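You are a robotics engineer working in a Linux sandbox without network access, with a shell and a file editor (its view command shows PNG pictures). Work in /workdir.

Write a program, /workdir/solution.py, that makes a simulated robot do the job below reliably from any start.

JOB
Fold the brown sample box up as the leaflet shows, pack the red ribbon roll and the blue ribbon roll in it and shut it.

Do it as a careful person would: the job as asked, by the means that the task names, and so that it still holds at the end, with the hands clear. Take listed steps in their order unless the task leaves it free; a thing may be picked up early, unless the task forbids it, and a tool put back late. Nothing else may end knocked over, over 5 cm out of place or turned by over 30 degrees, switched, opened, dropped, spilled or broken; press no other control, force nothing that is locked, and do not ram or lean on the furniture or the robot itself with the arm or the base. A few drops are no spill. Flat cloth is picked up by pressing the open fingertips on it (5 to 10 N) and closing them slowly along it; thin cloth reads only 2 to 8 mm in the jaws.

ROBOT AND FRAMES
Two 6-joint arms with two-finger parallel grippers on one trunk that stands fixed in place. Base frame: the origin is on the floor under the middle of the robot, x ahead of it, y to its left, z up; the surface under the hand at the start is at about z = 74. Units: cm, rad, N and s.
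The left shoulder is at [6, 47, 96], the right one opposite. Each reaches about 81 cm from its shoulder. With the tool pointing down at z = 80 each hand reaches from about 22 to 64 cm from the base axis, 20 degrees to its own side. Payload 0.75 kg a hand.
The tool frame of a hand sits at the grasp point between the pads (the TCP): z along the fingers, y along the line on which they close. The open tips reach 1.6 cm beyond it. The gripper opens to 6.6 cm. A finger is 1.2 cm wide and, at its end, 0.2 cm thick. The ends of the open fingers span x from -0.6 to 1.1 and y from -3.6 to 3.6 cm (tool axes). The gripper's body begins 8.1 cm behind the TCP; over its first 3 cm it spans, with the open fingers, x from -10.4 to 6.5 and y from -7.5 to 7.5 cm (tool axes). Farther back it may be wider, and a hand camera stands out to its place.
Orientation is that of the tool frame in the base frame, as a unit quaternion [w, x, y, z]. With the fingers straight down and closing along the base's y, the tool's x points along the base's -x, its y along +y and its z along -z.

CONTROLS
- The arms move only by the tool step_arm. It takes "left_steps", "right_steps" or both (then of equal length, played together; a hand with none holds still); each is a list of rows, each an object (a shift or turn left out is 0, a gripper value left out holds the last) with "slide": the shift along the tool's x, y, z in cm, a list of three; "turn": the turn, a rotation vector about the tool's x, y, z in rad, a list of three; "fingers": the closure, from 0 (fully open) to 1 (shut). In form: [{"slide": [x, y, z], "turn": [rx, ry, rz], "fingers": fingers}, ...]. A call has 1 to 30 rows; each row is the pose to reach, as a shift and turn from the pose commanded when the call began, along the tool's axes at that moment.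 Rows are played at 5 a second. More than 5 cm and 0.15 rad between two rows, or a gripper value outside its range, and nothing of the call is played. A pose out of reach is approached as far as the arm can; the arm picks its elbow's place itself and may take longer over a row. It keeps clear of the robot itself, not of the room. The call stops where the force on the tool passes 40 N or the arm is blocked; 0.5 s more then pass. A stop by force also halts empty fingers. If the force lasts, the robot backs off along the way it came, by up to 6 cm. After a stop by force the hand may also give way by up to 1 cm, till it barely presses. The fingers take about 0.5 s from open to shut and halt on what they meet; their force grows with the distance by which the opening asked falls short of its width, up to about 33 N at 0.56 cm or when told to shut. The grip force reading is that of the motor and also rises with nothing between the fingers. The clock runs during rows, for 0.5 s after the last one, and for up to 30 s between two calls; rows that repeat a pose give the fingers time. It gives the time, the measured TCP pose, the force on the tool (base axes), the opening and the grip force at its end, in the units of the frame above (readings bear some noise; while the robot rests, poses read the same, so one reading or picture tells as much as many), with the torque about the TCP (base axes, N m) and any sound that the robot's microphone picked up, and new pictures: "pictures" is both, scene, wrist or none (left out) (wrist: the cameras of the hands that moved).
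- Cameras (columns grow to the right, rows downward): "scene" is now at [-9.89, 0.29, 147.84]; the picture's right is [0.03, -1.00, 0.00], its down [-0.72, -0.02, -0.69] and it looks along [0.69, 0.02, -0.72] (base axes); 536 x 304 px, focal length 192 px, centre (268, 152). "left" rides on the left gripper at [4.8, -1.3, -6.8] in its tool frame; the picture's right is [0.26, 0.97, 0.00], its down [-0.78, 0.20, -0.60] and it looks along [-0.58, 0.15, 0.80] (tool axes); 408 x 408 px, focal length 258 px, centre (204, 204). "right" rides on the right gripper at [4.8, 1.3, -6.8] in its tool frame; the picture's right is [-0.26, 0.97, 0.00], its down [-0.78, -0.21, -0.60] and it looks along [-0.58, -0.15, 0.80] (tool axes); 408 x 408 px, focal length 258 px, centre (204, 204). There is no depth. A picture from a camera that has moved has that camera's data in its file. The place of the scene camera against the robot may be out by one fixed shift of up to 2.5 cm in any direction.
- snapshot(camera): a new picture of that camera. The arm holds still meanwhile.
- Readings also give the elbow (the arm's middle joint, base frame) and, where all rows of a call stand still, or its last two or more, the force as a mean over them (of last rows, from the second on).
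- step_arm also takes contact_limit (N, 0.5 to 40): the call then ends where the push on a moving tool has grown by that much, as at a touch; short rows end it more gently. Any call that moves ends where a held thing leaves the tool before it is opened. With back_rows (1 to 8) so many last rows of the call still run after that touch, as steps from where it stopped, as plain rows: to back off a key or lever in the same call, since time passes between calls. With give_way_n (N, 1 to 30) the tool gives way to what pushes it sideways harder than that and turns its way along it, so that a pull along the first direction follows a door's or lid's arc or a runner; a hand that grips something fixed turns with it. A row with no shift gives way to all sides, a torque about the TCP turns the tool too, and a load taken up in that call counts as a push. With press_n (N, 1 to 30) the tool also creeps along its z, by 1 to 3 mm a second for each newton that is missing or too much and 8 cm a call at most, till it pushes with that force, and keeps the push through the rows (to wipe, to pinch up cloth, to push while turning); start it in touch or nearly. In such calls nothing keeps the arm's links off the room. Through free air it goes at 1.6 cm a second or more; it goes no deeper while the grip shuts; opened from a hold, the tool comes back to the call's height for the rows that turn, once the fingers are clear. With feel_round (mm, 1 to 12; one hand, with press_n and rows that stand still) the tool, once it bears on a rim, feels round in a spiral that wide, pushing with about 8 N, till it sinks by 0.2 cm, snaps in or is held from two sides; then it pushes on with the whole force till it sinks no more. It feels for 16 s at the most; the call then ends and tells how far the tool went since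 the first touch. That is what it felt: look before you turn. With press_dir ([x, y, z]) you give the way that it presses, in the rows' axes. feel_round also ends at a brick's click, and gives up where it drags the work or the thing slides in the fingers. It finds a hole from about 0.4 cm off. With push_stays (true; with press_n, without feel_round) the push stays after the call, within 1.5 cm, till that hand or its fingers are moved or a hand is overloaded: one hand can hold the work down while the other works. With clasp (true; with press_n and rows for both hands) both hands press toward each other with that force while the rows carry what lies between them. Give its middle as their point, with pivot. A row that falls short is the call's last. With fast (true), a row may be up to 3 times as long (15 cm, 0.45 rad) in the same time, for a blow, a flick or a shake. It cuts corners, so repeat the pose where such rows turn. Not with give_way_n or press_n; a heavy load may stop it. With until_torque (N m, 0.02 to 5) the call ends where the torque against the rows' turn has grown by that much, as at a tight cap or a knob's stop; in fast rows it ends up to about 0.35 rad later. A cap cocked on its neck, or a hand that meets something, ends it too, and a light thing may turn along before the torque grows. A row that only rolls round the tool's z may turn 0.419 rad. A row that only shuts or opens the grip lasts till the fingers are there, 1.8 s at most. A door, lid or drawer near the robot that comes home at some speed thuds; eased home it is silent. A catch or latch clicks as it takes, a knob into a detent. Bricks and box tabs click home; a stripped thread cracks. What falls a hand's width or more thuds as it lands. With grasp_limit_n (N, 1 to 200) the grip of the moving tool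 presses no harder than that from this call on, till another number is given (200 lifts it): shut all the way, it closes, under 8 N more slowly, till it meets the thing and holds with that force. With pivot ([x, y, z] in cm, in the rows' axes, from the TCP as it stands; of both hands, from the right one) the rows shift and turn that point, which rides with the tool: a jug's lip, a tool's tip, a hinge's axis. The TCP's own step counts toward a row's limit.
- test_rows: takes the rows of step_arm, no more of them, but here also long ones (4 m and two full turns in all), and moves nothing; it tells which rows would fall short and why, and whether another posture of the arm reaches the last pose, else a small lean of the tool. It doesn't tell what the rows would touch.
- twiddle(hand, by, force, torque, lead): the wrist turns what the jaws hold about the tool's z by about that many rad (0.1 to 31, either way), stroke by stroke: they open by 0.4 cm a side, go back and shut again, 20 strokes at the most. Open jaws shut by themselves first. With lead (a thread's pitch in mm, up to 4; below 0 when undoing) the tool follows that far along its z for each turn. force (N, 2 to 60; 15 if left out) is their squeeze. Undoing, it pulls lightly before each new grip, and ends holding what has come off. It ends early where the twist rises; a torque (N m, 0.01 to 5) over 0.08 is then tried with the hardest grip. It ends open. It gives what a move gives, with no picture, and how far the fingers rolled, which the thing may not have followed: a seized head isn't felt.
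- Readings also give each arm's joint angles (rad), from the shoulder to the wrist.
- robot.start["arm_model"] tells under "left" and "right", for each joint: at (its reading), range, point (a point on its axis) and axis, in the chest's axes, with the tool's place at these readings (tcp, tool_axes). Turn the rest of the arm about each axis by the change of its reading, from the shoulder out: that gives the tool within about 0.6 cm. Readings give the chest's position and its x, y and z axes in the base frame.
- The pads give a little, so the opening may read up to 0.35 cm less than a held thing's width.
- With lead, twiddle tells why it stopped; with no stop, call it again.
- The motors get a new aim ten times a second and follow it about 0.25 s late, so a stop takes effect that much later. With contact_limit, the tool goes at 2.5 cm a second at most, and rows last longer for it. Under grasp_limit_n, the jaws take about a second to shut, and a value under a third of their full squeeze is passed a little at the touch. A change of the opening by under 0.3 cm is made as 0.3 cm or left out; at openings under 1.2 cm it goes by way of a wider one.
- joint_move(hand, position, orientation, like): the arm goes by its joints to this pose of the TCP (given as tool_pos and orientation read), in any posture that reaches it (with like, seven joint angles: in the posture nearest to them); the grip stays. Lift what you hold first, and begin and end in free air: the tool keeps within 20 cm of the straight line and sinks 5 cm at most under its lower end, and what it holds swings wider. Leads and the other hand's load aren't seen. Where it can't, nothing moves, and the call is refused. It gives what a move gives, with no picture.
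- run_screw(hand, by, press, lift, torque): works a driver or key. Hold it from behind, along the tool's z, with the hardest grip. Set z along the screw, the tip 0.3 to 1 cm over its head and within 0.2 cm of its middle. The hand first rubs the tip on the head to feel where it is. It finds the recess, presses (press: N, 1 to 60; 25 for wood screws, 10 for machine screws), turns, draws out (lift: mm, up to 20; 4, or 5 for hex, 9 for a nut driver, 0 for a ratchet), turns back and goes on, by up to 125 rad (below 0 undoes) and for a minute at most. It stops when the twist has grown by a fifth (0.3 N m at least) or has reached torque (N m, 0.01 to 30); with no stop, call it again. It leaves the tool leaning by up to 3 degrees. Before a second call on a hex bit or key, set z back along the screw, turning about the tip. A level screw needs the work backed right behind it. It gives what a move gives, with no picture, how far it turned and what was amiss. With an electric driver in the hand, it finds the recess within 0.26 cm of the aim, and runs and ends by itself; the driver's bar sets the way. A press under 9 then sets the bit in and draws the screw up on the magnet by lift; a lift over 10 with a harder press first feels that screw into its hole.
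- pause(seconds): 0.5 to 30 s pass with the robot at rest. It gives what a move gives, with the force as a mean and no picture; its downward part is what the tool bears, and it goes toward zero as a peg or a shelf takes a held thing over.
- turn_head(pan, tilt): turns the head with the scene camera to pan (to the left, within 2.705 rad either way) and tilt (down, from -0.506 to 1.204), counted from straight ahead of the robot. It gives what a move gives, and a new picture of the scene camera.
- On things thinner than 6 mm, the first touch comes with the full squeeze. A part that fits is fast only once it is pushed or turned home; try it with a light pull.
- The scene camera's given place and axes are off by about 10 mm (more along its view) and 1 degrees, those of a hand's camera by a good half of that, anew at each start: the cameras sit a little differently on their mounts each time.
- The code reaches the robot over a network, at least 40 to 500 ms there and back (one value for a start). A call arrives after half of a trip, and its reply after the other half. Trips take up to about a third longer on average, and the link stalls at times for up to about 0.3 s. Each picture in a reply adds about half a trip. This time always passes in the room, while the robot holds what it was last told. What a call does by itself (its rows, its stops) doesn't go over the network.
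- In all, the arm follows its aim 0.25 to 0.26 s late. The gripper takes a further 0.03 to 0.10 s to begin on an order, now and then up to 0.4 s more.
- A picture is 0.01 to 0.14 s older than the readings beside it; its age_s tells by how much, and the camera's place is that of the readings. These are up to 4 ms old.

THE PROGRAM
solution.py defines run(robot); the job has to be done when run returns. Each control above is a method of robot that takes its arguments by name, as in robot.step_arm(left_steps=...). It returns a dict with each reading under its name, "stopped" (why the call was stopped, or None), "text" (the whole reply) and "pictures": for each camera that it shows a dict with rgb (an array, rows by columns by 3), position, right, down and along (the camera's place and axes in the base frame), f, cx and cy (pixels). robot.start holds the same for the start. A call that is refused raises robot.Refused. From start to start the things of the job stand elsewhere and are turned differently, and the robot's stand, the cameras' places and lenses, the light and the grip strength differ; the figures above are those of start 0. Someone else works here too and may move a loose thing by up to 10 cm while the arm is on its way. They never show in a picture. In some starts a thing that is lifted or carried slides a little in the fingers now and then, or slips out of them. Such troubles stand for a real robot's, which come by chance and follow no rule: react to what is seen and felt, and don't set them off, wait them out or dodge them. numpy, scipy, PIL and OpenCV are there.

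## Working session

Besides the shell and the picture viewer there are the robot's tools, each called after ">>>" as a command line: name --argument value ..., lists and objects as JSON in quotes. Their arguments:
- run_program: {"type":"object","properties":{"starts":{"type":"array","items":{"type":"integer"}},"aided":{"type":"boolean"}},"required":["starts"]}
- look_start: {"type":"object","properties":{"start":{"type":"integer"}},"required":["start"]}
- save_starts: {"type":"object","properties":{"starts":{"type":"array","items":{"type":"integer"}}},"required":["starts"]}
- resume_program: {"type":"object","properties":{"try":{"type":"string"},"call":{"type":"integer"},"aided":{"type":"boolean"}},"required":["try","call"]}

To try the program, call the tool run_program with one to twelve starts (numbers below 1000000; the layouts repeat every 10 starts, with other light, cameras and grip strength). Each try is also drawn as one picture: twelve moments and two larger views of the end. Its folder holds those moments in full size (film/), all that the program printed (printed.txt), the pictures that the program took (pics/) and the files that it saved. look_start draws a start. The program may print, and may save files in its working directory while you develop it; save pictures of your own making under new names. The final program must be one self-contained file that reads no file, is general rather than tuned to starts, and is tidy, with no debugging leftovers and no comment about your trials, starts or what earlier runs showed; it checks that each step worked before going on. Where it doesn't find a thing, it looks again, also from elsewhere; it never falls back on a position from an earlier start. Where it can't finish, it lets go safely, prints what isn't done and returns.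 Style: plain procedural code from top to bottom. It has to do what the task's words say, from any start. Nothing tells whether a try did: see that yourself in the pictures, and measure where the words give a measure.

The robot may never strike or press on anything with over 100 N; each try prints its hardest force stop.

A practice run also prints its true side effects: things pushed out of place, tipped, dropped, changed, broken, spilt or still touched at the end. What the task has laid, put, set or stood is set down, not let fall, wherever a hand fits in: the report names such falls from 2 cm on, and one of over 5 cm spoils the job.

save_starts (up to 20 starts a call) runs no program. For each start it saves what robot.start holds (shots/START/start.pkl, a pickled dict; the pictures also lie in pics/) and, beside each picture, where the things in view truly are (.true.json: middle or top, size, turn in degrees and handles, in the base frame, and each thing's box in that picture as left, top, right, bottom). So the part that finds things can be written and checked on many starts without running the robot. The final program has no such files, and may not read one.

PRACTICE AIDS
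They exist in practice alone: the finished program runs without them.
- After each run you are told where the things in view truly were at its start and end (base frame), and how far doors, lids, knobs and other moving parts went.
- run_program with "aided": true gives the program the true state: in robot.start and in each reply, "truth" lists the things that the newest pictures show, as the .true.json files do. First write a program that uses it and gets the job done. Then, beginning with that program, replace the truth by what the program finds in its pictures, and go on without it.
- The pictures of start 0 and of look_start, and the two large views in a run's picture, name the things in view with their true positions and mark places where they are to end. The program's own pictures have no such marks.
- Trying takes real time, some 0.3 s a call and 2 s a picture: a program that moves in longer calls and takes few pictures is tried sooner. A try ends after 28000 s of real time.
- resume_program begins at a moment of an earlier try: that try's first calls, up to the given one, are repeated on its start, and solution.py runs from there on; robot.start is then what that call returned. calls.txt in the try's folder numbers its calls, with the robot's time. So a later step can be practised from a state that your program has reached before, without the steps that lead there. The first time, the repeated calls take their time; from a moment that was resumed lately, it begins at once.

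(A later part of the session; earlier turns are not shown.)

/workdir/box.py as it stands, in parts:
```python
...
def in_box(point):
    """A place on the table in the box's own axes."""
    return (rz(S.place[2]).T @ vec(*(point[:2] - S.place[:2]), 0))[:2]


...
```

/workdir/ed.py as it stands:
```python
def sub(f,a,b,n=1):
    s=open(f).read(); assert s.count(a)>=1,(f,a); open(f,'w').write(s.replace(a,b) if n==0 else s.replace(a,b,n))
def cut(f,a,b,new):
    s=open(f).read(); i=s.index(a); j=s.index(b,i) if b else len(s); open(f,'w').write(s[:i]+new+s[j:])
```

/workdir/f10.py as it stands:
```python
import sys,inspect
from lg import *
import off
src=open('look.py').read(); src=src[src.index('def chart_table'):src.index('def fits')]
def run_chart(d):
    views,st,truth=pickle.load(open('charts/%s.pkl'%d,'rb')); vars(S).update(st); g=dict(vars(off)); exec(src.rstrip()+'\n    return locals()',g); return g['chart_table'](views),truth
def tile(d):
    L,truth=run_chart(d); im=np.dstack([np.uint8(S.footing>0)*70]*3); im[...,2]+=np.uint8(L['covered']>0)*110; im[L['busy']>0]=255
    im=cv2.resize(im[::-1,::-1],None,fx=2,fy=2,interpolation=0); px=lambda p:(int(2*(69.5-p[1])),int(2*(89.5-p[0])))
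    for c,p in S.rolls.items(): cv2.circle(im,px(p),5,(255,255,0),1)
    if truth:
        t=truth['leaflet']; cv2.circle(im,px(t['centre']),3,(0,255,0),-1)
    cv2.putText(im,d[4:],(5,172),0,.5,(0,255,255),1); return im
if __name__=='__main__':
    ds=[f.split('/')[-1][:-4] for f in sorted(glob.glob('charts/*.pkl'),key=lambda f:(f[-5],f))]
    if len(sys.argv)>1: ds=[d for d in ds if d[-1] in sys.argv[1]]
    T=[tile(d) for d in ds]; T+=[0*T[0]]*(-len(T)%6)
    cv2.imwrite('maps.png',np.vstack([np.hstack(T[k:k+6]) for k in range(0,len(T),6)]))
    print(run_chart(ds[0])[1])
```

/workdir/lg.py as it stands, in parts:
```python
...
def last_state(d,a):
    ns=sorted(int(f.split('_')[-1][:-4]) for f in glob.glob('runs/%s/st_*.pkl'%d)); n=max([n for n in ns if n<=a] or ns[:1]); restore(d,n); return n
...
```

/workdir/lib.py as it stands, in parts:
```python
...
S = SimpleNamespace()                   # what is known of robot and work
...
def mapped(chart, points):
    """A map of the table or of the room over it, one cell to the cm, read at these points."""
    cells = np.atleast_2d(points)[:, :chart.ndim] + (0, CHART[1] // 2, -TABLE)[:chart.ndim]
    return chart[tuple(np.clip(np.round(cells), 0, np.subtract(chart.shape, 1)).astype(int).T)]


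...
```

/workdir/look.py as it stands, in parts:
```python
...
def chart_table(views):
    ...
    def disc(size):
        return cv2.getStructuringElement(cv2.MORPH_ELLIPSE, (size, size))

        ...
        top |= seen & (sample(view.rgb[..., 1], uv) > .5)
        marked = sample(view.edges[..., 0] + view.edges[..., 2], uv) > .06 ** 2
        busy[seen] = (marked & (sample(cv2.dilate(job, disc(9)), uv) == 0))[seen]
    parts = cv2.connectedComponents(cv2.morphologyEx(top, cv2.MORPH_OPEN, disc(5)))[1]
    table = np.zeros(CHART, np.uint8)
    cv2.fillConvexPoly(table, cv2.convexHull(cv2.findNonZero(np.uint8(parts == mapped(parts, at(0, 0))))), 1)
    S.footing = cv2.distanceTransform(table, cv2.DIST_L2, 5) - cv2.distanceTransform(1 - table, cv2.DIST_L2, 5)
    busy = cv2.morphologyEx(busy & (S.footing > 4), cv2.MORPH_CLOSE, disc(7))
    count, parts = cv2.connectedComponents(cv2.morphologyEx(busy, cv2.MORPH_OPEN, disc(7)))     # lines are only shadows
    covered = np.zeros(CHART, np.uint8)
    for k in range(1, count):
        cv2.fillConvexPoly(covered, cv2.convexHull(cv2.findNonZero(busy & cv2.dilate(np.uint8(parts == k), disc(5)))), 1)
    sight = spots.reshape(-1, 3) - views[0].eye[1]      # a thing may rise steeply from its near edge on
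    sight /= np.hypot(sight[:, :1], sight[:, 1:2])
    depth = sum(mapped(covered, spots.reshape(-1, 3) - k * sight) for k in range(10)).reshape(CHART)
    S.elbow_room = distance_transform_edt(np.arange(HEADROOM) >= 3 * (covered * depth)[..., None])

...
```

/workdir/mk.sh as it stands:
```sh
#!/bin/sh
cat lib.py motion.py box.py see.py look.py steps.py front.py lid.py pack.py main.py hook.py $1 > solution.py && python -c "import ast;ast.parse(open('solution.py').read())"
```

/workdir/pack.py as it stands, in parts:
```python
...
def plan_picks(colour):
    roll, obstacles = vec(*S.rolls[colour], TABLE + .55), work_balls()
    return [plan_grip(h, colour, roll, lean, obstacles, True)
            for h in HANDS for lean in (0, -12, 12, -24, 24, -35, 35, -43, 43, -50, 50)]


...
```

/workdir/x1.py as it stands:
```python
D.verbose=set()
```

View /workdir/maps_a.png

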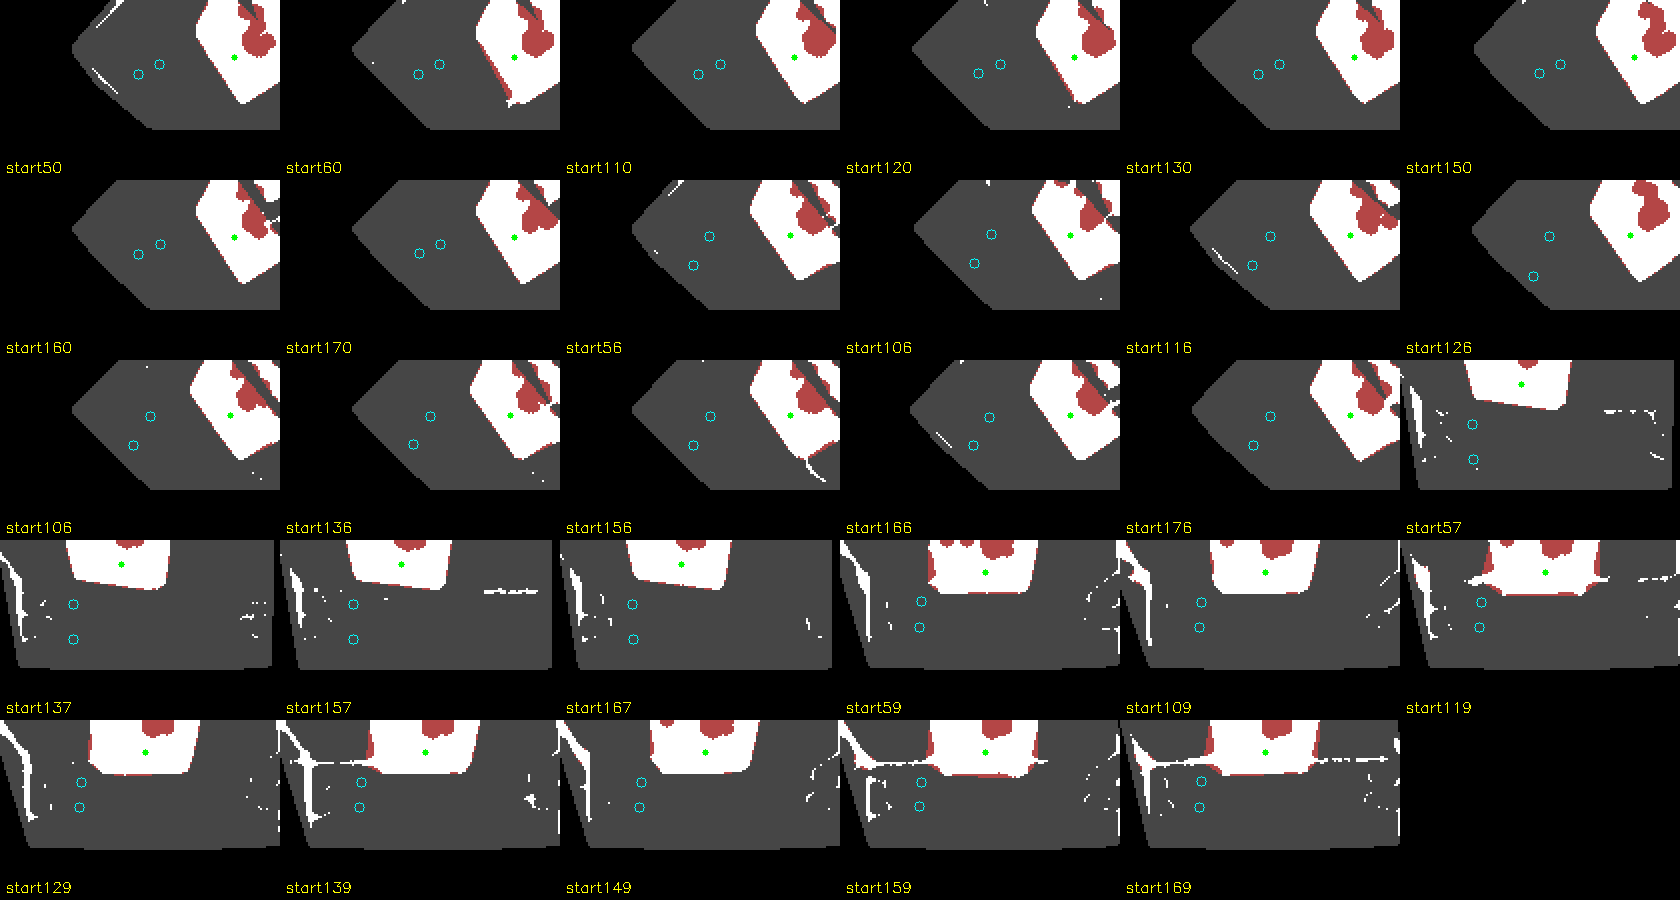

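View /workdir/maps.png

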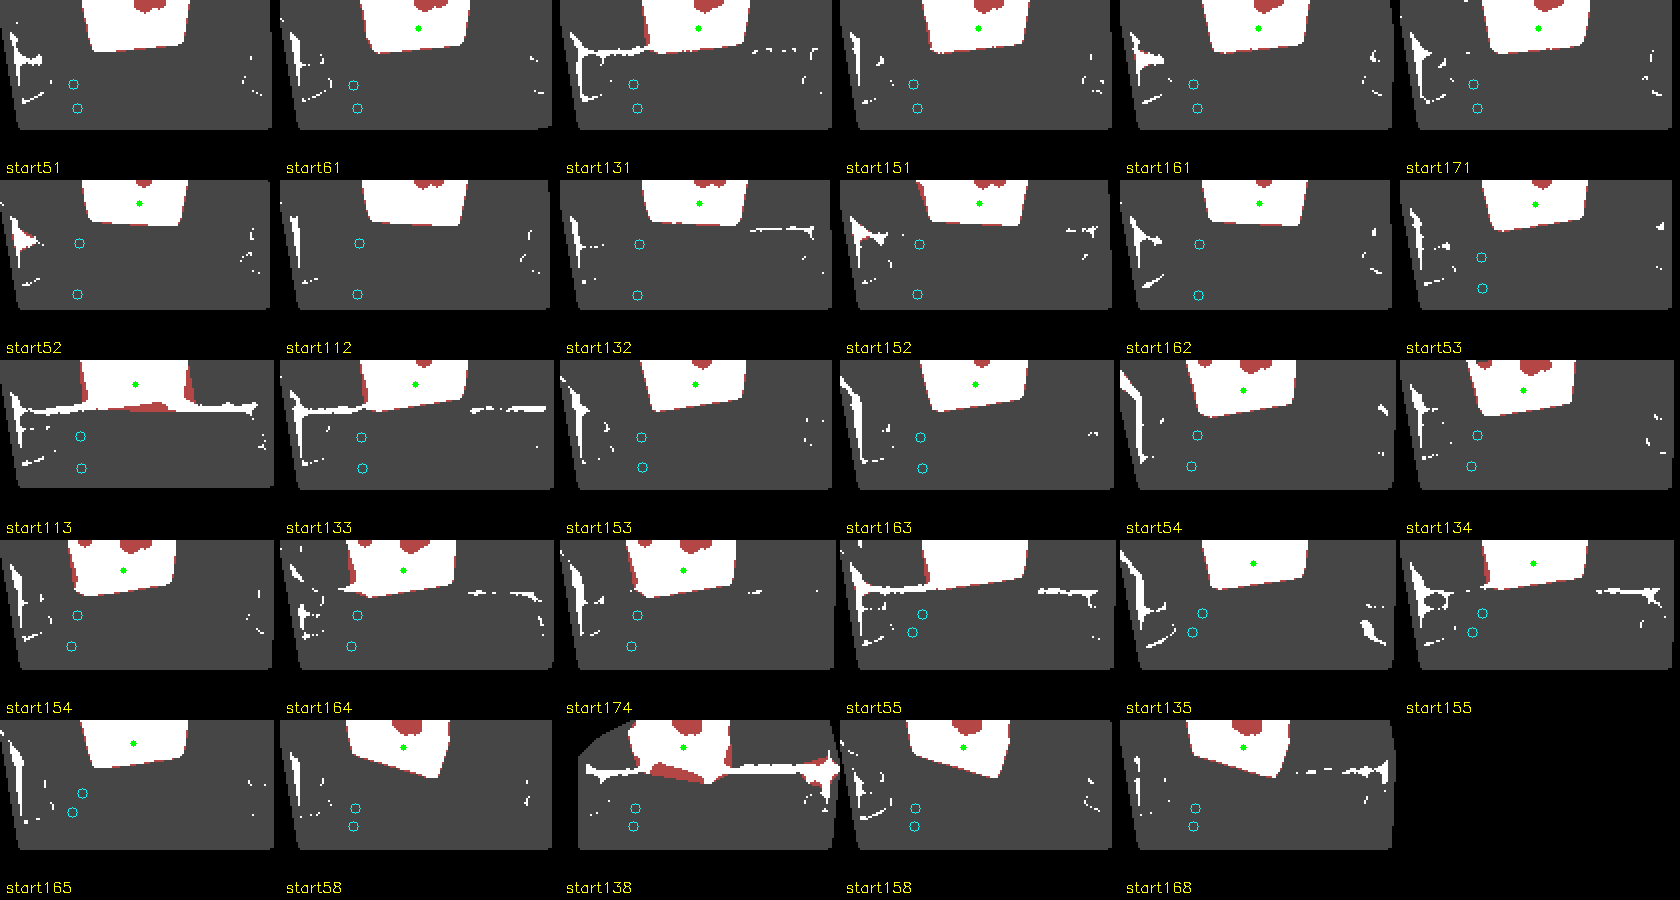

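```bash
cd /workdir && python - <<'E'
from ed import *
sub('look.py','cv2.MORPH_OPEN, disc(7)))     # lines','cv2.MORPH_OPEN, disc(9)))     # lines')
E
./mk.sh x1.py; cat > f11.py <<'E'
from f10 import *
from multiprocessing import Pool
def one(d):
    L,truth=run_chart(d); er,ft=S.elbow_room,S.footing; r0=dict(S.rolls); last_state(d,99999); S.elbow_room,S.footing=er,ft
    S.angles.update({'back wall':26,'lid':18,'lid flap':48}); out=[]; n=0
    for c in r0:
        for dx,dy in [(0,0)]+[(r*np.cos(a),r*np.sin(a)) for r in (5,10) for a in np.arange(0,6.28,.785)]:
            p=r0[c]+(dx,dy); other=[q for k,q in r0.items() if k!=c][0]
            if mapped(er[...,0],p)<3.5 or mapped(ft,p)<3 or np.linalg.norm(p-other)<6 or np.abs(in_box(p)).max()<12: continue
            S.rolls={c:p}; m=max(x.margin for x in plan_picks(c)); n+=1
            if m<.15: out.append('%s(%.0f,%.0f)e%.0f:%.1f'%(c[0],*p,mapped(er[...,0],p)[0],m))
    return d,n,*out
if __name__=='__main__':
    ds=['085_start%d'%s for s in (161,162,163,164,165,167,168,169,170,176)]+['082_start119','082_start113']
    with Pool(2) as p:
        for x in p.map(one,ds): print(*x)
E
time python f11.py
```

```text
085_start161 31
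085_start162 31
085_start163 31
085_start164 31
085_start165 28
085_start167 34
085_start168 27
085_start169 31
085_start170 22 r(63,-0)e30:0.1
085_start176 29 b(65,-2)e25:-0.0 b(71,-6)e20:-10.0 b(68,2)e28:-10.0
082_start119 30
082_start113 31
real	1m3.741s
user	1m52.256s
sys	0m0.309s
```

```bash
cd /workdir && mkdir -p old/r86 && cp lib.py motion.py box.py see.py look.py steps.py front.py lid.py pack.py main.py old/r86/ && ./mk.sh x1.py
```

```text
(no output)
```

>>> run_program --starts '[169,300,301,302,303,304,305,306,307,308,309,319]' --aided true

```text
start 169: the program ran to its end; ended at 2318 s after 1329 calls; force stops 1, the hardest at 40 N; side effects: none; picture: runs/086_start169/film.png
truly, at the start (base frame, cm): brown sample box middle [39.8, 1.6, 74.1], turned 152.0 degrees; ribbon roll middle [46.2, 28.6, 74.9], turned -93.0 degrees; brown sample box inside top [39.7, 1.5, 74.3], turned 152.0 degrees; ribbon roll middle [58.6, 27.8, 74.9], turned -54.0 degrees; brown sample box right back ear middle [25.9, -2.8, 74.1], turned to 0.0 degrees (shut 90.0, open 0.0); brown sample box right front ear middle [36.0, 15.9, 74.1], turned to -0.0 degrees (shut 90.0, open 0.0); brown sample box right side middle [30.9, 6.5, 74.1], turned to -0.0 degrees (shut 90.0, open 0.0); brown sample box back wall middle [34.7, -7.7, 74.1], turned to -0.0 degrees (shut 90.0, open 0.0); brown sample box inner wall middle [47.5, 15.8, 74.1], turned to -0.0 degrees (shut 90.0, open 0.0); brown sample box right lid wing middle [21.8, -12.5, 74.1], turned to 0.0 degrees (shut 90.0, open 0.0); brown sample box wall top middle [46.2, 13.4, 74.1], turned to -0.0 degrees (shut 90.0, open 0.0); brown sample box lid middle [29.9, -16.6, 74.1], turned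 to 0.0 degrees (shut 90.0, open 0.0); brown sample box front wall middle [44.9, 11.0, 74.1], turned to -0.0 degrees (shut 90.0, open 0.0); brown sample box left back ear middle [43.6, -12.5, 74.1], turned to 0.0 degrees (shut 90.0, open 0.0); brown sample box left side middle [48.7, -3.2, 74.1], turned to -0.0 degrees (shut 90.0, open 0.0); brown sample box left lid wing middle [37.7, -21.2, 74.1], turned to 0.0 degrees (shut 90.0, open 0.0)
truly, at the end (base frame, cm): brown sample box wall top middle [42.0, 7.4, 79.1], turned to 89.0 degrees (shut 90.0, open 0.0); brown sample box front wall middle [42.1, 7.7, 76.6], turned to 89.4 degrees (shut 90.0, open 0.0); brown sample box inner wall middle [41.9, 7.0, 76.6], turned to 90.9 degrees (shut 90.0, open 0.0); brown sample box lid flap middle [41.9, 6.6, 76.9], turned to 85.9 degrees (shut 90.0, open 0.0); brown sample box right side middle [33.0, 1.1, 76.6], turned to 89.3 degrees (shut 90.0, open 0.0); brown sample box right lid wing middle [33.5, 0.6, 77.1], turned to 94.2 degrees (shut 90.0, open 0.0); brown sample box back wall middle [39.0, -8.4, 76.6], turned to 87.5 degrees (shut 90.0, open 0.0); brown sample box lid middle [40.4, -1.0, 79.0], turned to 93.0 degrees (shut 90.0, open 0.0); brown sample box left side middle [48.1, -1.8, 76.6], turned to 89.3 degrees (shut 90.0, open 0.0)
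truly, parts that move: brown sample box right back ear turns from 90 (shut) to 0 (open) degrees: 0 at the start, -23.2 to 153.1 on the way, 89.6 at the end; brown sample box right front ear turns from 90 (shut) to 0 (open) degrees: -0 at the start, -23.2 to 161.2 on the way, 89.6 at the end; brown sample box right side turns from 90 (shut) to 0 (open) degrees: -0 at the start, -0 to 144.7 on the way, 89.3 at the end; brown sample box back wall turns from 90 (shut) to 0 (open) degrees: -0 at the start, -1.7 to 90.5 on the way, 87.5 at the end; brown sample box inner wall turns from 90 (shut) to 0 (open) degrees: -0 at the start, -0.2 to 123.2 on the way, 90.9 at the end; brown sample box right lid wing turns from 90 (shut) to 0 (open) degrees: 0 at the start, 0 to 164.9 on the way, 94.2 at the end; brown sample box wall top turns from 90 (shut) to 0 (open) degrees: -0 at the start, -3.4 to 93.9 on the way, 89 at the end; brown sample box lid turns from 90 (shut) to 0 (open) degrees: 0 at the start, -0.8 to 93 on the way, 93 at the end
The box is folded, packed and shut.

start 300: the program ran to its end; ended at 2207 s after 1327 calls; force stops 1, the hardest at 40 N; side effects: none; picture: runs/086_start300/film.png
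truly, at the start (base frame, cm): brown sample box middle [32.7, -18.6, 74.1], turned 151.0 degrees; ribbon roll middle [52.2, 0.3, 74.9], turned -117.0 degrees; brown sample box inside top [32.6, -18.7, 74.3], turned 151.0 degrees; ribbon roll middle [56.9, -10.1, 74.9], turned -171.0 degrees; brown sample box left back ear middle [36.4, -32.7, 74.1], turned to 0.0 degrees (shut 90.0, open 0.0); brown sample box left side middle [41.5, -23.5, 74.1], turned to -0.0 degrees (shut 90.0, open 0.0); brown sample box back wall middle [27.5, -27.9, 74.1], turned to -0.0 degrees (shut 90.0, open 0.0); brown sample box left lid wing middle [30.5, -41.4, 74.1], turned to 0.0 degrees (shut 90.0, open 0.0); brown sample box lid middle [22.7, -36.7, 74.1], turned to 0.0 degrees (shut 90.0, open 0.0); brown sample box left front ear middle [46.7, -14.1, 74.1], turned to -0.0 degrees (shut 90.0, open 0.0); brown sample box front wall middle [37.8, -9.3, 74.1], turned to -0.0 degrees (shut 90.0, open 0.0); brown sample box right side middle [23.8, -13.7, 74.1], turned to -0.0 degrees (shut 90.0, open 0.0); brown sample box wall top middle [39.2, -6.8, 74.1], turned to -0.0 degrees (shut 90.0, open 0.0); brown sample box inner wall middle [40.5, -4.4, 74.1], turned to 0.0 degrees (shut 90.0, open 0.0); brown sample box right front ear middle [29.0, -4.3, 74.1], turned to -0.0 degrees (shut 90.0, open 0.0); box leaflet middle [60.8, -47.5, 87.3], turned -147.0 degrees
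truly, at the end (base frame, cm): brown sample box back wall middle [39.5, -15.4, 76.6], turned to 87.5 degrees (shut 90.0, open 0.0); box leaflet middle [60.8, -47.5, 87.3], turned -147.0 degrees; brown sample box lid middle [40.5, -7.9, 79.0], turned to 92.8 degrees (shut 90.0, open 0.0); brown sample box right lid wing middle [33.6, -6.7, 77.1], turned to 96.6 degrees (shut 90.0, open 0.0); brown sample box wall top middle [41.7, 0.5, 79.1], turned to 87.9 degrees (shut 90.0, open 0.0); brown sample box right side middle [33.0, -6.2, 76.6], turned to 89.3 degrees (shut 90.0, open 0.0); brown sample box front wall middle [41.7, 0.9, 76.6], turned to 89.5 degrees (shut 90.0, open 0.0); brown sample box lid flap middle [41.6, -0.2, 77.0], turned to 85.8 degrees (shut 90.0, open 0.0); brown sample box left side middle [48.2, -8.3, 76.6], turned to 89.3 degrees (shut 90.0, open 0.0)
truly, parts that move: brown sample box left back ear turns from 90 (shut) to 0 (open) degrees: 0 at the start, -13.9 to 154.2 on the way, 89.4 at the end; brown sample box left side turns from 90 (shut) to 0 (open) degrees: -0 at the start, -0 to 141.2 on the way, 89.3 at the end; brown sample box back wall turns from 90 (shut) to 0 (open) degrees: -0 at the start, -0.8 to 90.5 on the way, 87.5 at the end; brown sample box left lid wing turns from 90 (shut) to 0 (open) degrees: 0 at the start, 0 to 163.2 on the way, 92.9 at the end; brown sample box lid turns from 90 (shut) to 0 (open) degrees: 0 at the start, -0.5 to 92.8 on the way, 92.8 at the end; brown sample box left front ear turns from 90 (shut) to 0 (open) degrees: -0 at the start, -13.9 to 162.8 on the way, 89.9 at the end; brown sample box front wall turns from 90 (shut) to 0 (open) degrees: -0 at the start, -0.4 to 91.3 on the way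, 89.5 at the end; brown sample box right side turns from 90 (shut) to 0 (open) degrees: -0 at the start, -0 to 149.4 on the way, 89.3 at the end
The box is folded, packed and shut.

start 301: the program ran to its end; ended at 2028 s after 1277 calls; force stops 3, the hardest at 40 N; side effects: none; picture: runs/086_start301/film.png
truly, at the start (base frame, cm): brown sample box middle [45.9, 3.9, 74.1], turned -178.0 degrees; ribbon roll middle [35.3, 30.0, 74.9], turned -91.0 degrees; brown sample box inside top [45.9, 3.8, 74.3], turned -178.0 degrees; ribbon roll middle [47.2, 32.2, 74.9], turned -73.0 degrees; brown sample box right side middle [35.8, 3.5, 74.1], turned to -0.0 degrees (shut 90.0, open 0.0); brown sample box right back ear middle [36.3, -7.0, 74.1], turned to 0.0 degrees (shut 90.0, open 0.0); brown sample box right front ear middle [35.4, 14.3, 74.1], turned to -0.0 degrees (shut 90.0, open 0.0); brown sample box back wall middle [46.4, -6.7, 74.1], turned to -0.0 degrees (shut 90.0, open 0.0); brown sample box front wall middle [45.5, 14.6, 74.1], turned to -0.0 degrees (shut 90.0, open 0.0); brown sample box right lid wing middle [37.7, -17.5, 74.1], turned to 0.0 degrees (shut 90.0, open 0.0); brown sample box wall top middle [45.4, 17.3, 74.1], turned to -0.0 degrees (shut 90.0, open 0.0); brown sample box inner wall middle [45.3, 20.1, 74.1], turned to 0.0 degrees (shut 90.0, open 0.0); brown sample box lid middle [46.8, -16.8, 74.1], turned to 0.0 degrees (shut 90.0, open 0.0); brown sample box left side middle [56.0, 4.4, 74.1], turned to -0.0 degrees (shut 90.0, open 0.0); brown sample box left back ear middle [56.5, -6.2, 74.1], turned to 0.0 degrees (shut 90.0, open 0.0); brown sample box left front ear middle [55.6,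 15.1, 74.1], turned to -0.0 degrees (shut 90.0, open 0.0)
truly, at the end (base frame, cm): brown sample box middle [39.9, -0.7, 74.1], turned 180.0 degrees; brown sample box wall top middle [39.9, 7.1, 79.1], turned to 89.1 degrees (shut 90.0, open 0.0); brown sample box right front ear middle [35.1, 7.1, 76.6], turned to 89.6 degrees (shut 90.0, open 0.0); brown sample box front wall middle [39.9, 7.5, 76.6], turned to 89.5 degrees (shut 90.0, open 0.0); brown sample box inner wall middle [39.9, 6.8, 76.6], turned to 91.4 degrees (shut 90.0, open 0.0); brown sample box lid flap middle [39.9, 6.4, 77.0], turned to 85.6 degrees (shut 90.0, open 0.0); brown sample box right back ear middle [34.9, -8.5, 76.6], turned to 89.4 degrees (shut 90.0, open 0.0); brown sample box back wall middle [39.8, -9.0, 76.6], turned to 87.5 degrees (shut 90.0, open 0.0); brown sample box right side middle [32.2, -0.7, 76.6], turned to 89.3 degrees (shut 90.0, open 0.0); brown sample box lid middle [39.8, -1.4, 79.0], turned to 92.7 degrees (shut 90.0, open 0.0); brown sample box left side middle [47.5, -0.8, 76.6], turned to 89.2 degrees (shut 90.0, open 0.0)
truly, parts that move: brown sample box right side turns from 90 (shut) to 0 (open) degrees: -0 at the start, -0 to 147 on the way, 89.3 at the end; brown sample box right back ear turns from 90 (shut) to 0 (open) degrees: 0 at the start, -27.9 to 155.7 on the way, 89.4 at the end; brown sample box right front ear turns from 90 (shut) to 0 (open) degrees: -0 at the start, -27.9 to 166.3 on the way, 89.6 at the end; brown sample box back wall turns from 90 (shut) to 0 (open) degrees: -0 at the start, -1.3 to 90.5 on the way, 87.5 at the end; brown sample box front wall turns from 90 (shut) to 0 (open) degrees: -0 at the start, -0.6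 to 92.9 on the way, 89.5 at the end; brown sample box right lid wing turns from 90 (shut) to 0 (open) degrees: 0 at the start, 0 to 169.5 on the way, 95 at the end; brown sample box wall top turns from 90 (shut) to 0 (open) degrees: -0 at the start, -3.4 to 93.9 on the way, 89.1 at the end; brown sample box inner wall turns from 90 (shut) to 0 (open) degrees: 0 at the start, -0.1 to 122.9 on the way, 91.4 at the end
The box is folded, packed and shut.

start 302: the program ran to its end; ended at 1973 s after 1114 calls; force stops 2, the hardest at 40 N; side effects: none; picture: runs/086_start302/film.png
truly, at the start (base frame, cm): brown sample box middle [46.4, 2.5, 74.1], turned 176.0 degrees; ribbon roll middle [32.7, 29.4, 74.9], turned -111.0 degrees; brown sample box inside top [46.4, 2.3, 74.3], turned 176.0 degrees; ribbon roll middle [57.8, 28.4, 74.9], turned -101.0 degrees; brown sample box right back ear middle [35.5, -7.3, 74.1], turned to 0.0 degrees (shut 90.0, open 0.0); brown sample box right side middle [36.3, 3.3, 74.1], turned to -0.0 degrees (shut 90.0, open 0.0); brown sample box right lid wing middle [35.7, -17.8, 74.1], turned to 0.0 degrees (shut 90.0, open 0.0); brown sample box back wall middle [45.6, -8.1, 74.1], turned to -0.0 degrees (shut 90.0, open 0.0); brown sample box lid middle [44.8, -18.2, 74.1], turned to 0.0 degrees (shut 90.0, open 0.0); brown sample box right front ear middle [37.2, 14.0, 74.1], turned to -0.0 degrees (shut 90.0, open 0.0); brown sample box left back ear middle [55.7, -8.8, 74.1], turned to 0.0 degrees (shut 90.0, open 0.0); brown sample box lid flap middle [44.1, -27.8, 74.1], turned to 0.0 degrees (shut 90.0, open 0.0); brown sample box left lid wing middle [53.9, -19.2, 74.1], turned to 0.0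 degrees (shut 90.0, open 0.0); brown sample box front wall middle [47.2, 13.1, 74.1], turned to -0.0 degrees (shut 90.0, open 0.0); brown sample box left side middle [56.5, 1.7, 74.1], turned to -0.0 degrees (shut 90.0, open 0.0); brown sample box wall top middle [47.4, 15.9, 74.1], turned to -0.0 degrees (shut 90.0, open 0.0)
truly, at the end (base frame, cm): brown sample box middle [39.9, -0.4, 74.1], turned 180.0 degrees; brown sample box wall top middle [39.9, 7.4, 79.1], turned to 88.4 degrees (shut 90.0, open 0.0); brown sample box right front ear middle [35.2, 7.4, 76.6], turned to 89.6 degrees (shut 90.0, open 0.0); brown sample box front wall middle [39.9, 7.8, 76.6], turned to 89.4 degrees (shut 90.0, open 0.0); brown sample box inner wall middle [39.9, 7.1, 76.6], turned to 91.2 degrees (shut 90.0, open 0.0); brown sample box lid flap middle [39.9, 6.6, 76.9], turned to 86.1 degrees (shut 90.0, open 0.0); brown sample box right back ear middle [34.9, -8.2, 76.6], turned to 89.5 degrees (shut 90.0, open 0.0); brown sample box back wall middle [39.9, -8.7, 76.6], turned to 87.5 degrees (shut 90.0, open 0.0); brown sample box lid middle [39.9, -1.1, 79.0], turned to 93.1 degrees (shut 90.0, open 0.0); brown sample box right side middle [32.2, -0.4, 76.6], turned to 89.3 degrees (shut 90.0, open 0.0); brown sample box left side middle [47.6, -0.4, 76.6], turned to 89.3 degrees (shut 90.0, open 0.0)
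truly, parts that move: brown sample box right back ear turns from 90 (shut) to 0 (open) degrees: 0 at the start, -12.8 to 149.9 on the way, 89.5 at the end; brown sample box right side turns from 90 (shut) to 0 (open) degrees: -0 at the start, -0 to 140.7 on the way, 89.3 at the end; brown sample box right lid wing turns from 90 (shut) to 0 (open) degrees: 0 at the start, 0 to 167.8 on the way, 95.9 at the end; brown sample box back wall turns from 90 (shut) to 0 (open) degrees: -0 at the start, -1.3 to 90.5 on the way, 87.5 at the end; brown sample box lid turns from 90 (shut) to 0 (open) degrees: 0 at the start, -0.5 to 93.1 on the way, 93.1 at the end; brown sample box right front ear turns from 90 (shut) to 0 (open) degrees: -0 at the start, -12.8 to 166.8 on the way, 89.6 at the end; brown sample box left back ear turns from 90 (shut) to 0 (open) degrees: 0 at the start, -11.8 to 153.6 on the way, 89.7 at the end; brown sample box lid flap turns from 90 (shut) to 0 (open) degrees: 0 at the start, 0 to 137.9 on the way, 86.1 at the end
The box is folded, packed and shut.

start 303: the program ran to its end; ended at 1729 s after 1159 calls; force stops 2, the hardest at 40 N; side effects: none; picture: runs/086_start303/film.png
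truly, at the start (base frame, cm): brown sample box middle [41.5, 4.2, 74.1], turned 144.0 degrees; ribbon roll middle [35.3, 28.0, 74.9], turned -72.0 degrees; brown sample box inside top [41.4, 4.0, 74.3], turned 144.0 degrees; ribbon roll middle [50.6, 28.4, 74.9], turned -91.0 degrees; brown sample box right front ear middle [39.7, 18.8, 74.1], turned to -0.0 degrees (shut 90.0, open 0.0); brown sample box inner wall middle [51.0, 17.2, 74.1], turned to 0.0 degrees (shut 90.0, open 0.0); brown sample box wall top middle [49.4, 15.0, 74.1], turned to -0.0 degrees (shut 90.0, open 0.0); brown sample box front wall middle [47.8, 12.8, 74.1], turned to -0.0 degrees (shut 90.0, open 0.0); brown sample box right side middle [33.3, 10.1, 74.1], turned to -0.0 degrees (shut 90.0, open 0.0); brown sample box left front ear middle [56.0, 6.9, 74.1], turned to -0.0 degrees (shut 90.0, open 0.0); brown sample box right back ear middle [27.1, 1.6, 74.1], turned to 0.0 degrees (shut 90.0, open 0.0); brown sample box left side middle [49.7, -1.8, 74.1], turned to -0.0 degrees (shut 90.0, open 0.0); brown sample box back wall middle [35.2, -4.4, 74.1], turned to -0.0 degrees (shut 90.0, open 0.0); loom cam middle [45.8, -99.5, 74.6], turned 25.0 degrees
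truly, at the end (base frame, cm): brown sample box wall top middle [38.5, 7.4, 79.1], turned to 88.9 degrees (shut 90.0, open 0.0); brown sample box front wall middle [38.5, 7.7, 76.6], turned to 89.4 degrees (shut 90.0, open 0.0); brown sample box inner wall middle [38.6, 7.1, 76.6], turned to 90.9 degrees (shut 90.0, open 0.0); brown sample box lid flap middle [38.7, 6.6, 76.8], turned to 85.7 degrees (shut 90.0, open 0.0); brown sample box back wall middle [41.0, -8.5, 76.6], turned to 87.5 degrees (shut 90.0, open 0.0); brown sample box lid middle [39.8, -1.0, 78.9], turned to 93.3 degrees (shut 90.0, open 0.0); brown sample box right side middle [32.2, -1.5, 76.6], turned to 89.3 degrees (shut 90.0, open 0.0); brown sample box right lid wing middle [32.8, -1.8, 77.0], turned to 94.6 degrees (shut 90.0, open 0.0); brown sample box left side middle [47.3, 0.8, 76.6], turned to 89.3 degrees (shut 90.0, open 0.0)
truly, parts that move: brown sample box right front ear turns from 90 (shut) to 0 (open) degrees: -0 at the start, -26.7 to 165.9 on the way, 89.6 at the end; brown sample box inner wall turns from 90 (shut) to 0 (open) degrees: 0 at the start, -0.1 to 123.7 on the way, 90.9 at the end; brown sample box wall top turns from 90 (shut) to 0 (open) degrees: -0 at the start, -3.7 to 89.9 on the way, 88.9 at the end; brown sample box front wall turns from 90 (shut) to 0 (open) degrees: -0 at the start, -0.4 to 91.6 on the way, 89.4 at the end; brown sample box right side turns from 90 (shut) to 0 (open) degrees: -0 at the start, -0 to 145.9 on the way, 89.3 at the end; brown sample box left front ear turns from 90 (shut) to 0 (open) degrees: -0 at the start, -7.6 to 162.6 on the way, 89.6 at the end; brown sample box right back ear turns from 90 (shut) to 0 (open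) degrees: 0 at the start, -26.7 to 152.7 on the way, 89.8 at the end; brown sample box left side turns from 90 (shut) to 0 (open) degrees: -0 at the start, -0 to 138.2 on the way, 89.3 at the end
The box is folded, packed and shut.

start 304: the program ran to its end; ended at 2046 s after 1178 calls; force stops 2, the hardest at 40 N; side effects: none; picture: runs/086_start304/film.png
truly, at the start (base frame, cm): brown sample box middle [43.5, 1.9, 74.1], turned -166.0 degrees; ribbon roll middle [35.5, 33.8, 74.9], turned -105.0 degrees; brown sample box inside top [43.5, 1.7, 74.3], turned -166.0 degrees; ribbon roll middle [50.9, 31.0, 74.9], turned -119.0 degrees; brown sample box right side middle [33.7, -0.6, 74.1], turned to -0.0 degrees (shut 90.0, open 0.0); brown sample box right back ear middle [36.3, -10.9, 74.1], turned to 0.0 degrees (shut 90.0, open 0.0); brown sample box right front ear middle [31.0, 9.8, 74.1], turned to -0.0 degrees (shut 90.0, open 0.0); brown sample box back wall middle [46.1, -8.4, 74.1], turned to -0.0 degrees (shut 90.0, open 0.0); brown sample box front wall middle [40.8, 12.2, 74.1], turned to -0.0 degrees (shut 90.0, open 0.0); brown sample box wall top middle [40.1, 14.9, 74.1], turned to -0.0 degrees (shut 90.0, open 0.0); brown sample box inner wall middle [39.4, 17.5, 74.1], turned to 0.0 degrees (shut 90.0, open 0.0); brown sample box left side middle [53.3, 4.4, 74.1], turned to -0.0 degrees (shut 90.0, open 0.0); brown sample box right lid wing middle [39.9, -20.8, 74.1], turned to 0.0 degrees (shut 90.0, open 0.0); brown sample box left back ear middle [55.9, -5.8, 74.1], turned to 0.0 degrees (shut 90.0, open 0.0); brown sample box left front ear middle [50.6, 14.8, 74.1], turned to -0.0 degrees (shut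 90.0, open 0.0); brown sample box lid middle [48.6, -18.2, 74.1], turned to 0.0 degrees (shut 90.0, open 0.0)
truly, at the end (base frame, cm): brown sample box wall top middle [39.4, 8.1, 79.1], turned to 88.2 degrees (shut 90.0, open 0.0); brown sample box front wall middle [39.3, 8.5, 76.6], turned to 89.5 degrees (shut 90.0, open 0.0); brown sample box inner wall middle [39.5, 7.8, 76.7], turned to 91.8 degrees (shut 90.0, open 0.0); brown sample box lid flap middle [39.5, 7.3, 77.1], turned to 86.4 degrees (shut 90.0, open 0.0); brown sample box back wall middle [42.0, -7.8, 76.6], turned to 87.4 degrees (shut 90.0, open 0.0); brown sample box lid middle [40.8, -0.3, 79.1], turned to 92.4 degrees (shut 90.0, open 0.0); brown sample box right lid wing middle [33.8, -1.1, 77.2], turned to 94.2 degrees (shut 90.0, open 0.0); brown sample box right side middle [33.1, -0.9, 76.6], turned to 89.2 degrees (shut 90.0, open 0.0); brown sample box left side middle [48.2, 1.6, 76.6], turned to 89.2 degrees (shut 90.0, open 0.0)
truly, parts that move: brown sample box right side turns from 90 (shut) to 0 (open) degrees: -0 at the start, -0 to 146 on the way, 89.2 at the end; brown sample box right back ear turns from 90 (shut) to 0 (open) degrees: 0 at the start, -26.7 to 153.1 on the way, 89.6 at the end; brown sample box right front ear turns from 90 (shut) to 0 (open) degrees: -0 at the start, -26.8 to 162.2 on the way, 89.6 at the end; brown sample box back wall turns from 90 (shut) to 0 (open) degrees: -0 at the start, -1.1 to 90.5 on the way, 87.4 at the end; brown sample box front wall turns from 90 (shut) to 0 (open) degrees: -0 at the start, -0.9 to 91.4 on the way, 89.5 at the end; brown sample box wall top turns from 90 (shut) to 0 (open) degrees: -0 at the start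, -3.2 to 93.9 on the way, 88.2 at the end; brown sample box inner wall turns from 90 (shut) to 0 (open) degrees: 0 at the start, -0.3 to 123.4 on the way, 91.8 at the end; brown sample box left side turns from 90 (shut) to 0 (open) degrees: -0 at the start, -0 to 141.1 on the way, 89.2 at the end
The box is folded, packed and shut.

start 305: the program ran to its end; ended at 2105 s after 1116 calls; force stops 3, the hardest at 40 N; side effects: none; picture: runs/086_start305/film.png
truly, at the start (base frame, cm): brown sample box middle [46.3, -1.5, 74.1], turned -168.0 degrees; ribbon roll middle [42.6, 33.1, 74.9], turned -101.0 degrees; brown sample box inside top [46.4, -1.6, 74.3], turned -168.0 degrees; ribbon roll middle [51.7, 28.6, 74.9], turned -58.0 degrees; brown sample box right side middle [36.4, -3.6, 74.1], turned to -0.0 degrees (shut 90.0, open 0.0); brown sample box right back ear middle [38.7, -13.9, 74.1], turned to 0.0 degrees (shut 90.0, open 0.0); brown sample box inner wall middle [42.9, 14.3, 74.1], turned to 0.0 degrees (shut 90.0, open 0.0); brown sample box right front ear middle [34.2, 6.9, 74.1], turned to -0.0 degrees (shut 90.0, open 0.0); brown sample box wall top middle [43.5, 11.6, 74.1], turned to -0.0 degrees (shut 90.0, open 0.0); brown sample box back wall middle [48.6, -11.9, 74.1], turned to -0.0 degrees (shut 90.0, open 0.0); brown sample box front wall middle [44.1, 8.9, 74.1], turned to -0.0 degrees (shut 90.0, open 0.0); brown sample box left front ear middle [53.9, 11.2, 74.1], turned to -0.0 degrees (shut 90.0, open 0.0); brown sample box right lid wing middle [41.9, -24.0, 74.1], turned to 0.0 degrees (shut 90.0, open 0.0); brown sample box left side middle [56.2, 0.7, 74.1], turned to -0.0 degrees (shut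 90.0, open 0.0); brown sample box lid middle [50.7, -21.7, 74.1], turned to 0.0 degrees (shut 90.0, open 0.0); brown sample box left back ear middle [58.4, -9.7, 74.1], turned to 0.0 degrees (shut 90.0, open 0.0)
truly, at the end (base frame, cm): brown sample box middle [40.0, -0.3, 74.1], turned -179.0 degrees; brown sample box wall top middle [39.9, 7.5, 79.1], turned to 88.5 degrees (shut 90.0, open 0.0); brown sample box right front ear middle [35.1, 7.4, 76.6], turned to 89.6 degrees (shut 90.0, open 0.0); brown sample box front wall middle [39.9, 7.8, 76.6], turned to 89.5 degrees (shut 90.0, open 0.0); brown sample box inner wall middle [39.9, 7.2, 76.6], turned to 91.7 degrees (shut 90.0, open 0.0); brown sample box lid flap middle [39.9, 6.7, 77.0], turned to 85.8 degrees (shut 90.0, open 0.0); brown sample box right back ear middle [35.2, -8.3, 76.6], turned to 89.4 degrees (shut 90.0, open 0.0); brown sample box back wall middle [40.1, -8.6, 76.6], turned to 87.5 degrees (shut 90.0, open 0.0); brown sample box right side middle [32.3, -0.5, 76.6], turned to 89.3 degrees (shut 90.0, open 0.0); brown sample box lid middle [40.0, -1.0, 79.0], turned to 92.8 degrees (shut 90.0, open 0.0); brown sample box left side middle [47.7, -0.2, 76.6], turned to 89.3 degrees (shut 90.0, open 0.0)
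truly, parts that move: brown sample box right side turns from 90 (shut) to 0 (open) degrees: -0 at the start, -0 to 142.8 on the way, 89.3 at the end; brown sample box right back ear turns from 90 (shut) to 0 (open) degrees: 0 at the start, -18.3 to 155.4 on the way, 89.4 at the end; brown sample box inner wall turns from 90 (shut) to 0 (open) degrees: 0 at the start, -0.1 to 121.5 on the way, 91.7 at the end; brown sample box right front ear turns from 90 (shut) to 0 (open) degrees: -0 at the start, -18.4 to 166.1 on the way, 89.6 at the end; brown sample box wall top turns from 90 (shut) to 0 (open) degrees: -0 at the start, -3.4 to 93.9 on the way, 88.5 at the end; brown sample box back wall turns from 90 (shut) to 0 (open) degrees: -0 at the start, -1.3 to 90.5 on the way, 87.5 at the end; brown sample box front wall turns from 90 (shut) to 0 (open) degrees: -0 at the start, -1.4 to 90.9 on the way, 89.5 at the end; brown sample box left front ear turns from 90 (shut) to 0 (open) degrees: -0 at the start, -9 to 161.1 on the way, 89.6 at the end
The box is folded, packed and shut.

start 306: the program ran to its end; ended at 1888 s after 1271 calls; force stops 2, the hardest at 40 N; side effects: none; picture: runs/086_start306/film.png
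truly, at the start (base frame, cm): brown sample box middle [41.6, -20.1, 74.1], turned 130.0 degrees; ribbon roll middle [46.8, 2.8, 74.9], turned -171.0 degrees; brown sample box inside top [41.5, -20.2, 74.3], turned 130.0 degrees; ribbon roll middle [61.0, -5.5, 74.9], turned -121.0 degrees; brown sample box left back ear middle [40.1, -34.6, 74.1], turned to 0.0 degrees (shut 90.0, open 0.0); brown sample box left lid wing middle [31.5, -40.6, 74.1], turned to 0.0 degrees (shut 90.0, open 0.0); brown sample box back wall middle [33.5, -27.0, 74.1], turned to -0.0 degrees (shut 90.0, open 0.0); brown sample box right front ear middle [43.2, -5.4, 74.1], turned to -0.0 degrees (shut 90.0, open 0.0); brown sample box left side middle [48.1, -27.8, 74.1], turned to -0.0 degrees (shut 90.0, open 0.0); brown sample box lid middle [25.8, -33.5, 74.1], turned to 0.0 degrees (shut 90.0, open 0.0); box leaflet middle [61.7, -45.5, 87.3], turned -145.0 degrees; brown sample box right side middle [35.0, -12.4, 74.1], turned to -0.0 degrees (shut 90.0, open 0.0); brown sample box right back ear middle [27.0, -19.2, 74.1], turned to 0.0 degrees (shut 90.0, open 0.0); brown sample box lid flap middle [18.5, -39.8, 74.1], turned to 0.0 degrees (shut 90.0, open 0.0); brown sample box right lid wing middle [19.7, -26.8, 74.1], turned to 0.0 degrees (shut 90.0, open 0.0); brown sample box front wall middle [49.7, -13.2, 74.1], turned to -0.0 degrees (shut 90.0, open 0.0)
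truly, at the end (base frame, cm): brown sample box middle [40.0, -5.8, 74.1], turned 179.0 degrees; brown sample box right back ear middle [35.0, -13.5, 76.6], turned to 89.5 degrees (shut 90.0, open 0.0); brown sample box back wall middle [39.9, -14.0, 76.6], turned to 87.5 degrees (shut 90.0, open 0.0); box leaflet middle [61.7, -45.5, 87.3], turned -145.0 degrees; brown sample box wall top middle [40.1, 2.1, 79.1], turned to 87.1 degrees (shut 90.0, open 0.0); brown sample box right front ear middle [35.3, 2.2, 76.6], turned to 89.6 degrees (shut 90.0, open 0.0); brown sample box front wall middle [40.1, 2.4, 76.6], turned to 89.5 degrees (shut 90.0, open 0.0); brown sample box lid middle [40.0, -6.5, 79.0], turned to 92.9 degrees (shut 90.0, open 0.0); brown sample box inner wall middle [40.1, 1.8, 76.7], turned to 92.9 degrees (shut 90.0, open 0.0); brown sample box lid flap middle [40.1, 1.3, 77.0], turned to 85.9 degrees (shut 90.0, open 0.0); brown sample box right lid wing middle [32.9, -6.1, 77.1], turned to 93.9 degrees (shut 90.0, open 0.0); brown sample box right side middle [32.3, -5.7, 76.6], turned to 89.3 degrees (shut 90.0, open 0.0); brown sample box left side middle [47.7, -5.9, 76.6], turned to 89.3 degrees (shut 90.0, open 0.0)
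truly, parts that move: brown sample box left back ear turns from 90 (shut) to 0 (open) degrees: 0 at the start, -16.2 to 154.5 on the way, 89.7 at the end; brown sample box left lid wing turns from 90 (shut) to 0 (open) degrees: 0 at the start, 0 to 165.6 on the way, 92.9 at the end; brown sample box back wall turns from 90 (shut) to 0 (open) degrees: -0 at the start, -1.3 to 90.5 on the way, 87.5 at the end; brown sample box right front ear turns from 90 (shut) to 0 (open) degrees: -0 at the start, -22.5 to 163.1 on the way, 89.6 at the end; brown sample box left side turns from 90 (shut) to 0 (open) degrees: -0 at the start, -0 to 142.1 on the way, 89.3 at the end; brown sample box lid turns from 90 (shut) to 0 (open) degrees: 0 at the start, -0.5 to 92.9 on the way, 92.9 at the end; brown sample box right side turns from 90 (shut) to 0 (open) degrees: -0 at the start, -0 to 146.7 on the way, 89.3 at the end; brown sample box right back ear turns from 90 (shut) to 0 (open) degrees: 0 at the start, -22.8 to 153 on the way, 89.5 at the end
The box is folded, packed and shut.

start 307: the program ran to its end; ended at 1984 s after 1331 calls; force stops 6, the hardest at 40 N; side effects: none; picture: runs/086_start307/film.png
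truly, at the start (base frame, cm): brown sample box middle [44.5, -2.0, 74.1], turned -150.0 degrees; ribbon roll middle [39.6, 32.3, 74.9], turned -113.0 degrees; brown sample box inside top [44.6, -2.1, 74.3], turned -150.0 degrees; ribbon roll middle [56.7, 32.9, 74.9], turned -120.0 degrees; brown sample box right side middle [35.8, -7.1, 74.1], turned to -0.0 degrees (shut 90.0, open 0.0); brown sample box right front ear middle [30.4, 2.2, 74.1], turned to -0.0 degrees (shut 90.0, open 0.0); brown sample box front wall middle [39.2, 7.2, 74.1], turned to -0.0 degrees (shut 90.0, open 0.0); brown sample box right back ear middle [41.1, -16.2, 74.1], turned to 0.0 degrees (shut 90.0, open 0.0); brown sample box wall top middle [37.8, 9.6, 74.1], turned to -0.0 degrees (shut 90.0, open 0.0); brown sample box back wall middle [49.9, -11.2, 74.1], turned to -0.0 degrees (shut 90.0, open 0.0); brown sample box inner wall middle [36.4, 12.0, 74.1], turned to 0.0 degrees (shut 90.0, open 0.0); brown sample box left side middle [53.3, 3.1, 74.1], turned to -0.0 degrees (shut 90.0, open 0.0); brown sample box left front ear middle [47.9, 12.4, 74.1], turned to -0.0 degrees (shut 90.0, open 0.0); brown sample box right lid wing middle [47.3, -24.8, 74.1], turned to 0.0 degrees (shut 90.0, open 0.0); brown sample box left back ear middle [58.6, -6.0, 74.1], turned to 0.0 degrees (shut 90.0, open 0.0); brown sample box lid middle [55.0, -19.9, 74.1], turned to 0.0 degrees (shut 90.0, open 0.0)
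truly, at the end (base frame, cm): brown sample box middle [40.8, -1.6, 74.1], turned 180.0 degrees; brown sample box wall top middle [40.9, 6.2, 79.1], turned to 88.6 degrees (shut 90.0, open 0.0); brown sample box right front ear middle [36.1, 6.2, 76.6], turned to 89.6 degrees (shut 90.0, open 0.0); brown sample box front wall middle [40.9, 6.5, 76.6], turned to 89.5 degrees (shut 90.0, open 0.0); brown sample box inner wall middle [40.9, 5.9, 76.6], turned to 91.9 degrees (shut 90.0, open 0.0); brown sample box right back ear middle [35.9, -9.5, 76.6], turned to 89.5 degrees (shut 90.0, open 0.0); brown sample box back wall middle [40.8, -9.8, 76.6], turned to 89.4 degrees (shut 90.0, open 0.0); brown sample box right side middle [33.2, -1.6, 76.6], turned to 89.3 degrees (shut 90.0, open 0.0); brown sample box right lid wing middle [33.7, -1.9, 77.0], turned to 93.4 degrees (shut 90.0, open 0.0); brown sample box lid middle [40.8, -2.2, 78.9], turned to 91.7 degrees (shut 90.0, open 0.0); brown sample box left side middle [48.5, -1.7, 76.6], turned to 89.3 degrees (shut 90.0, open 0.0)
truly, parts that move: brown sample box right side turns from 90 (shut) to 0 (open) degrees: -0 at the start, -0 to 144.3 on the way, 89.3 at the end; brown sample box right front ear turns from 90 (shut) to 0 (open) degrees: -0 at the start, -22 to 167 on the way, 89.6 at the end; brown sample box front wall turns from 90 (shut) to 0 (open) degrees: -0 at the start, -0.3 to 92.6 on the way, 89.5 at the end; brown sample box right back ear turns from 90 (shut) to 0 (open) degrees: 0 at the start, -22 to 153.9 on the way, 89.5 at the end; brown sample box wall top turns from 90 (shut) to 0 (open) degrees: -0 at the start, -3.1 to 93.9 on the way, 88.6 at the end; brown sample box back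 wall turns from 90 (shut) to 0 (open) degrees: -0 at the start, -1.8 to 90.5 on the way, 89.4 at the end; brown sample box inner wall turns from 90 (shut) to 0 (open) degrees: 0 at the start, -0.4 to 121.2 on the way, 91.9 at the end; brown sample box left side turns from 90 (shut) to 0 (open) degrees: -0 at the start, -0 to 138.9 on the way, 89.3 at the end
The box is folded, packed and shut.

start 308: the program ran to its end; ended at 1809 s after 1214 calls; force stops 1, the hardest at 40 N; side effects: none; picture: runs/086_start308/film.png
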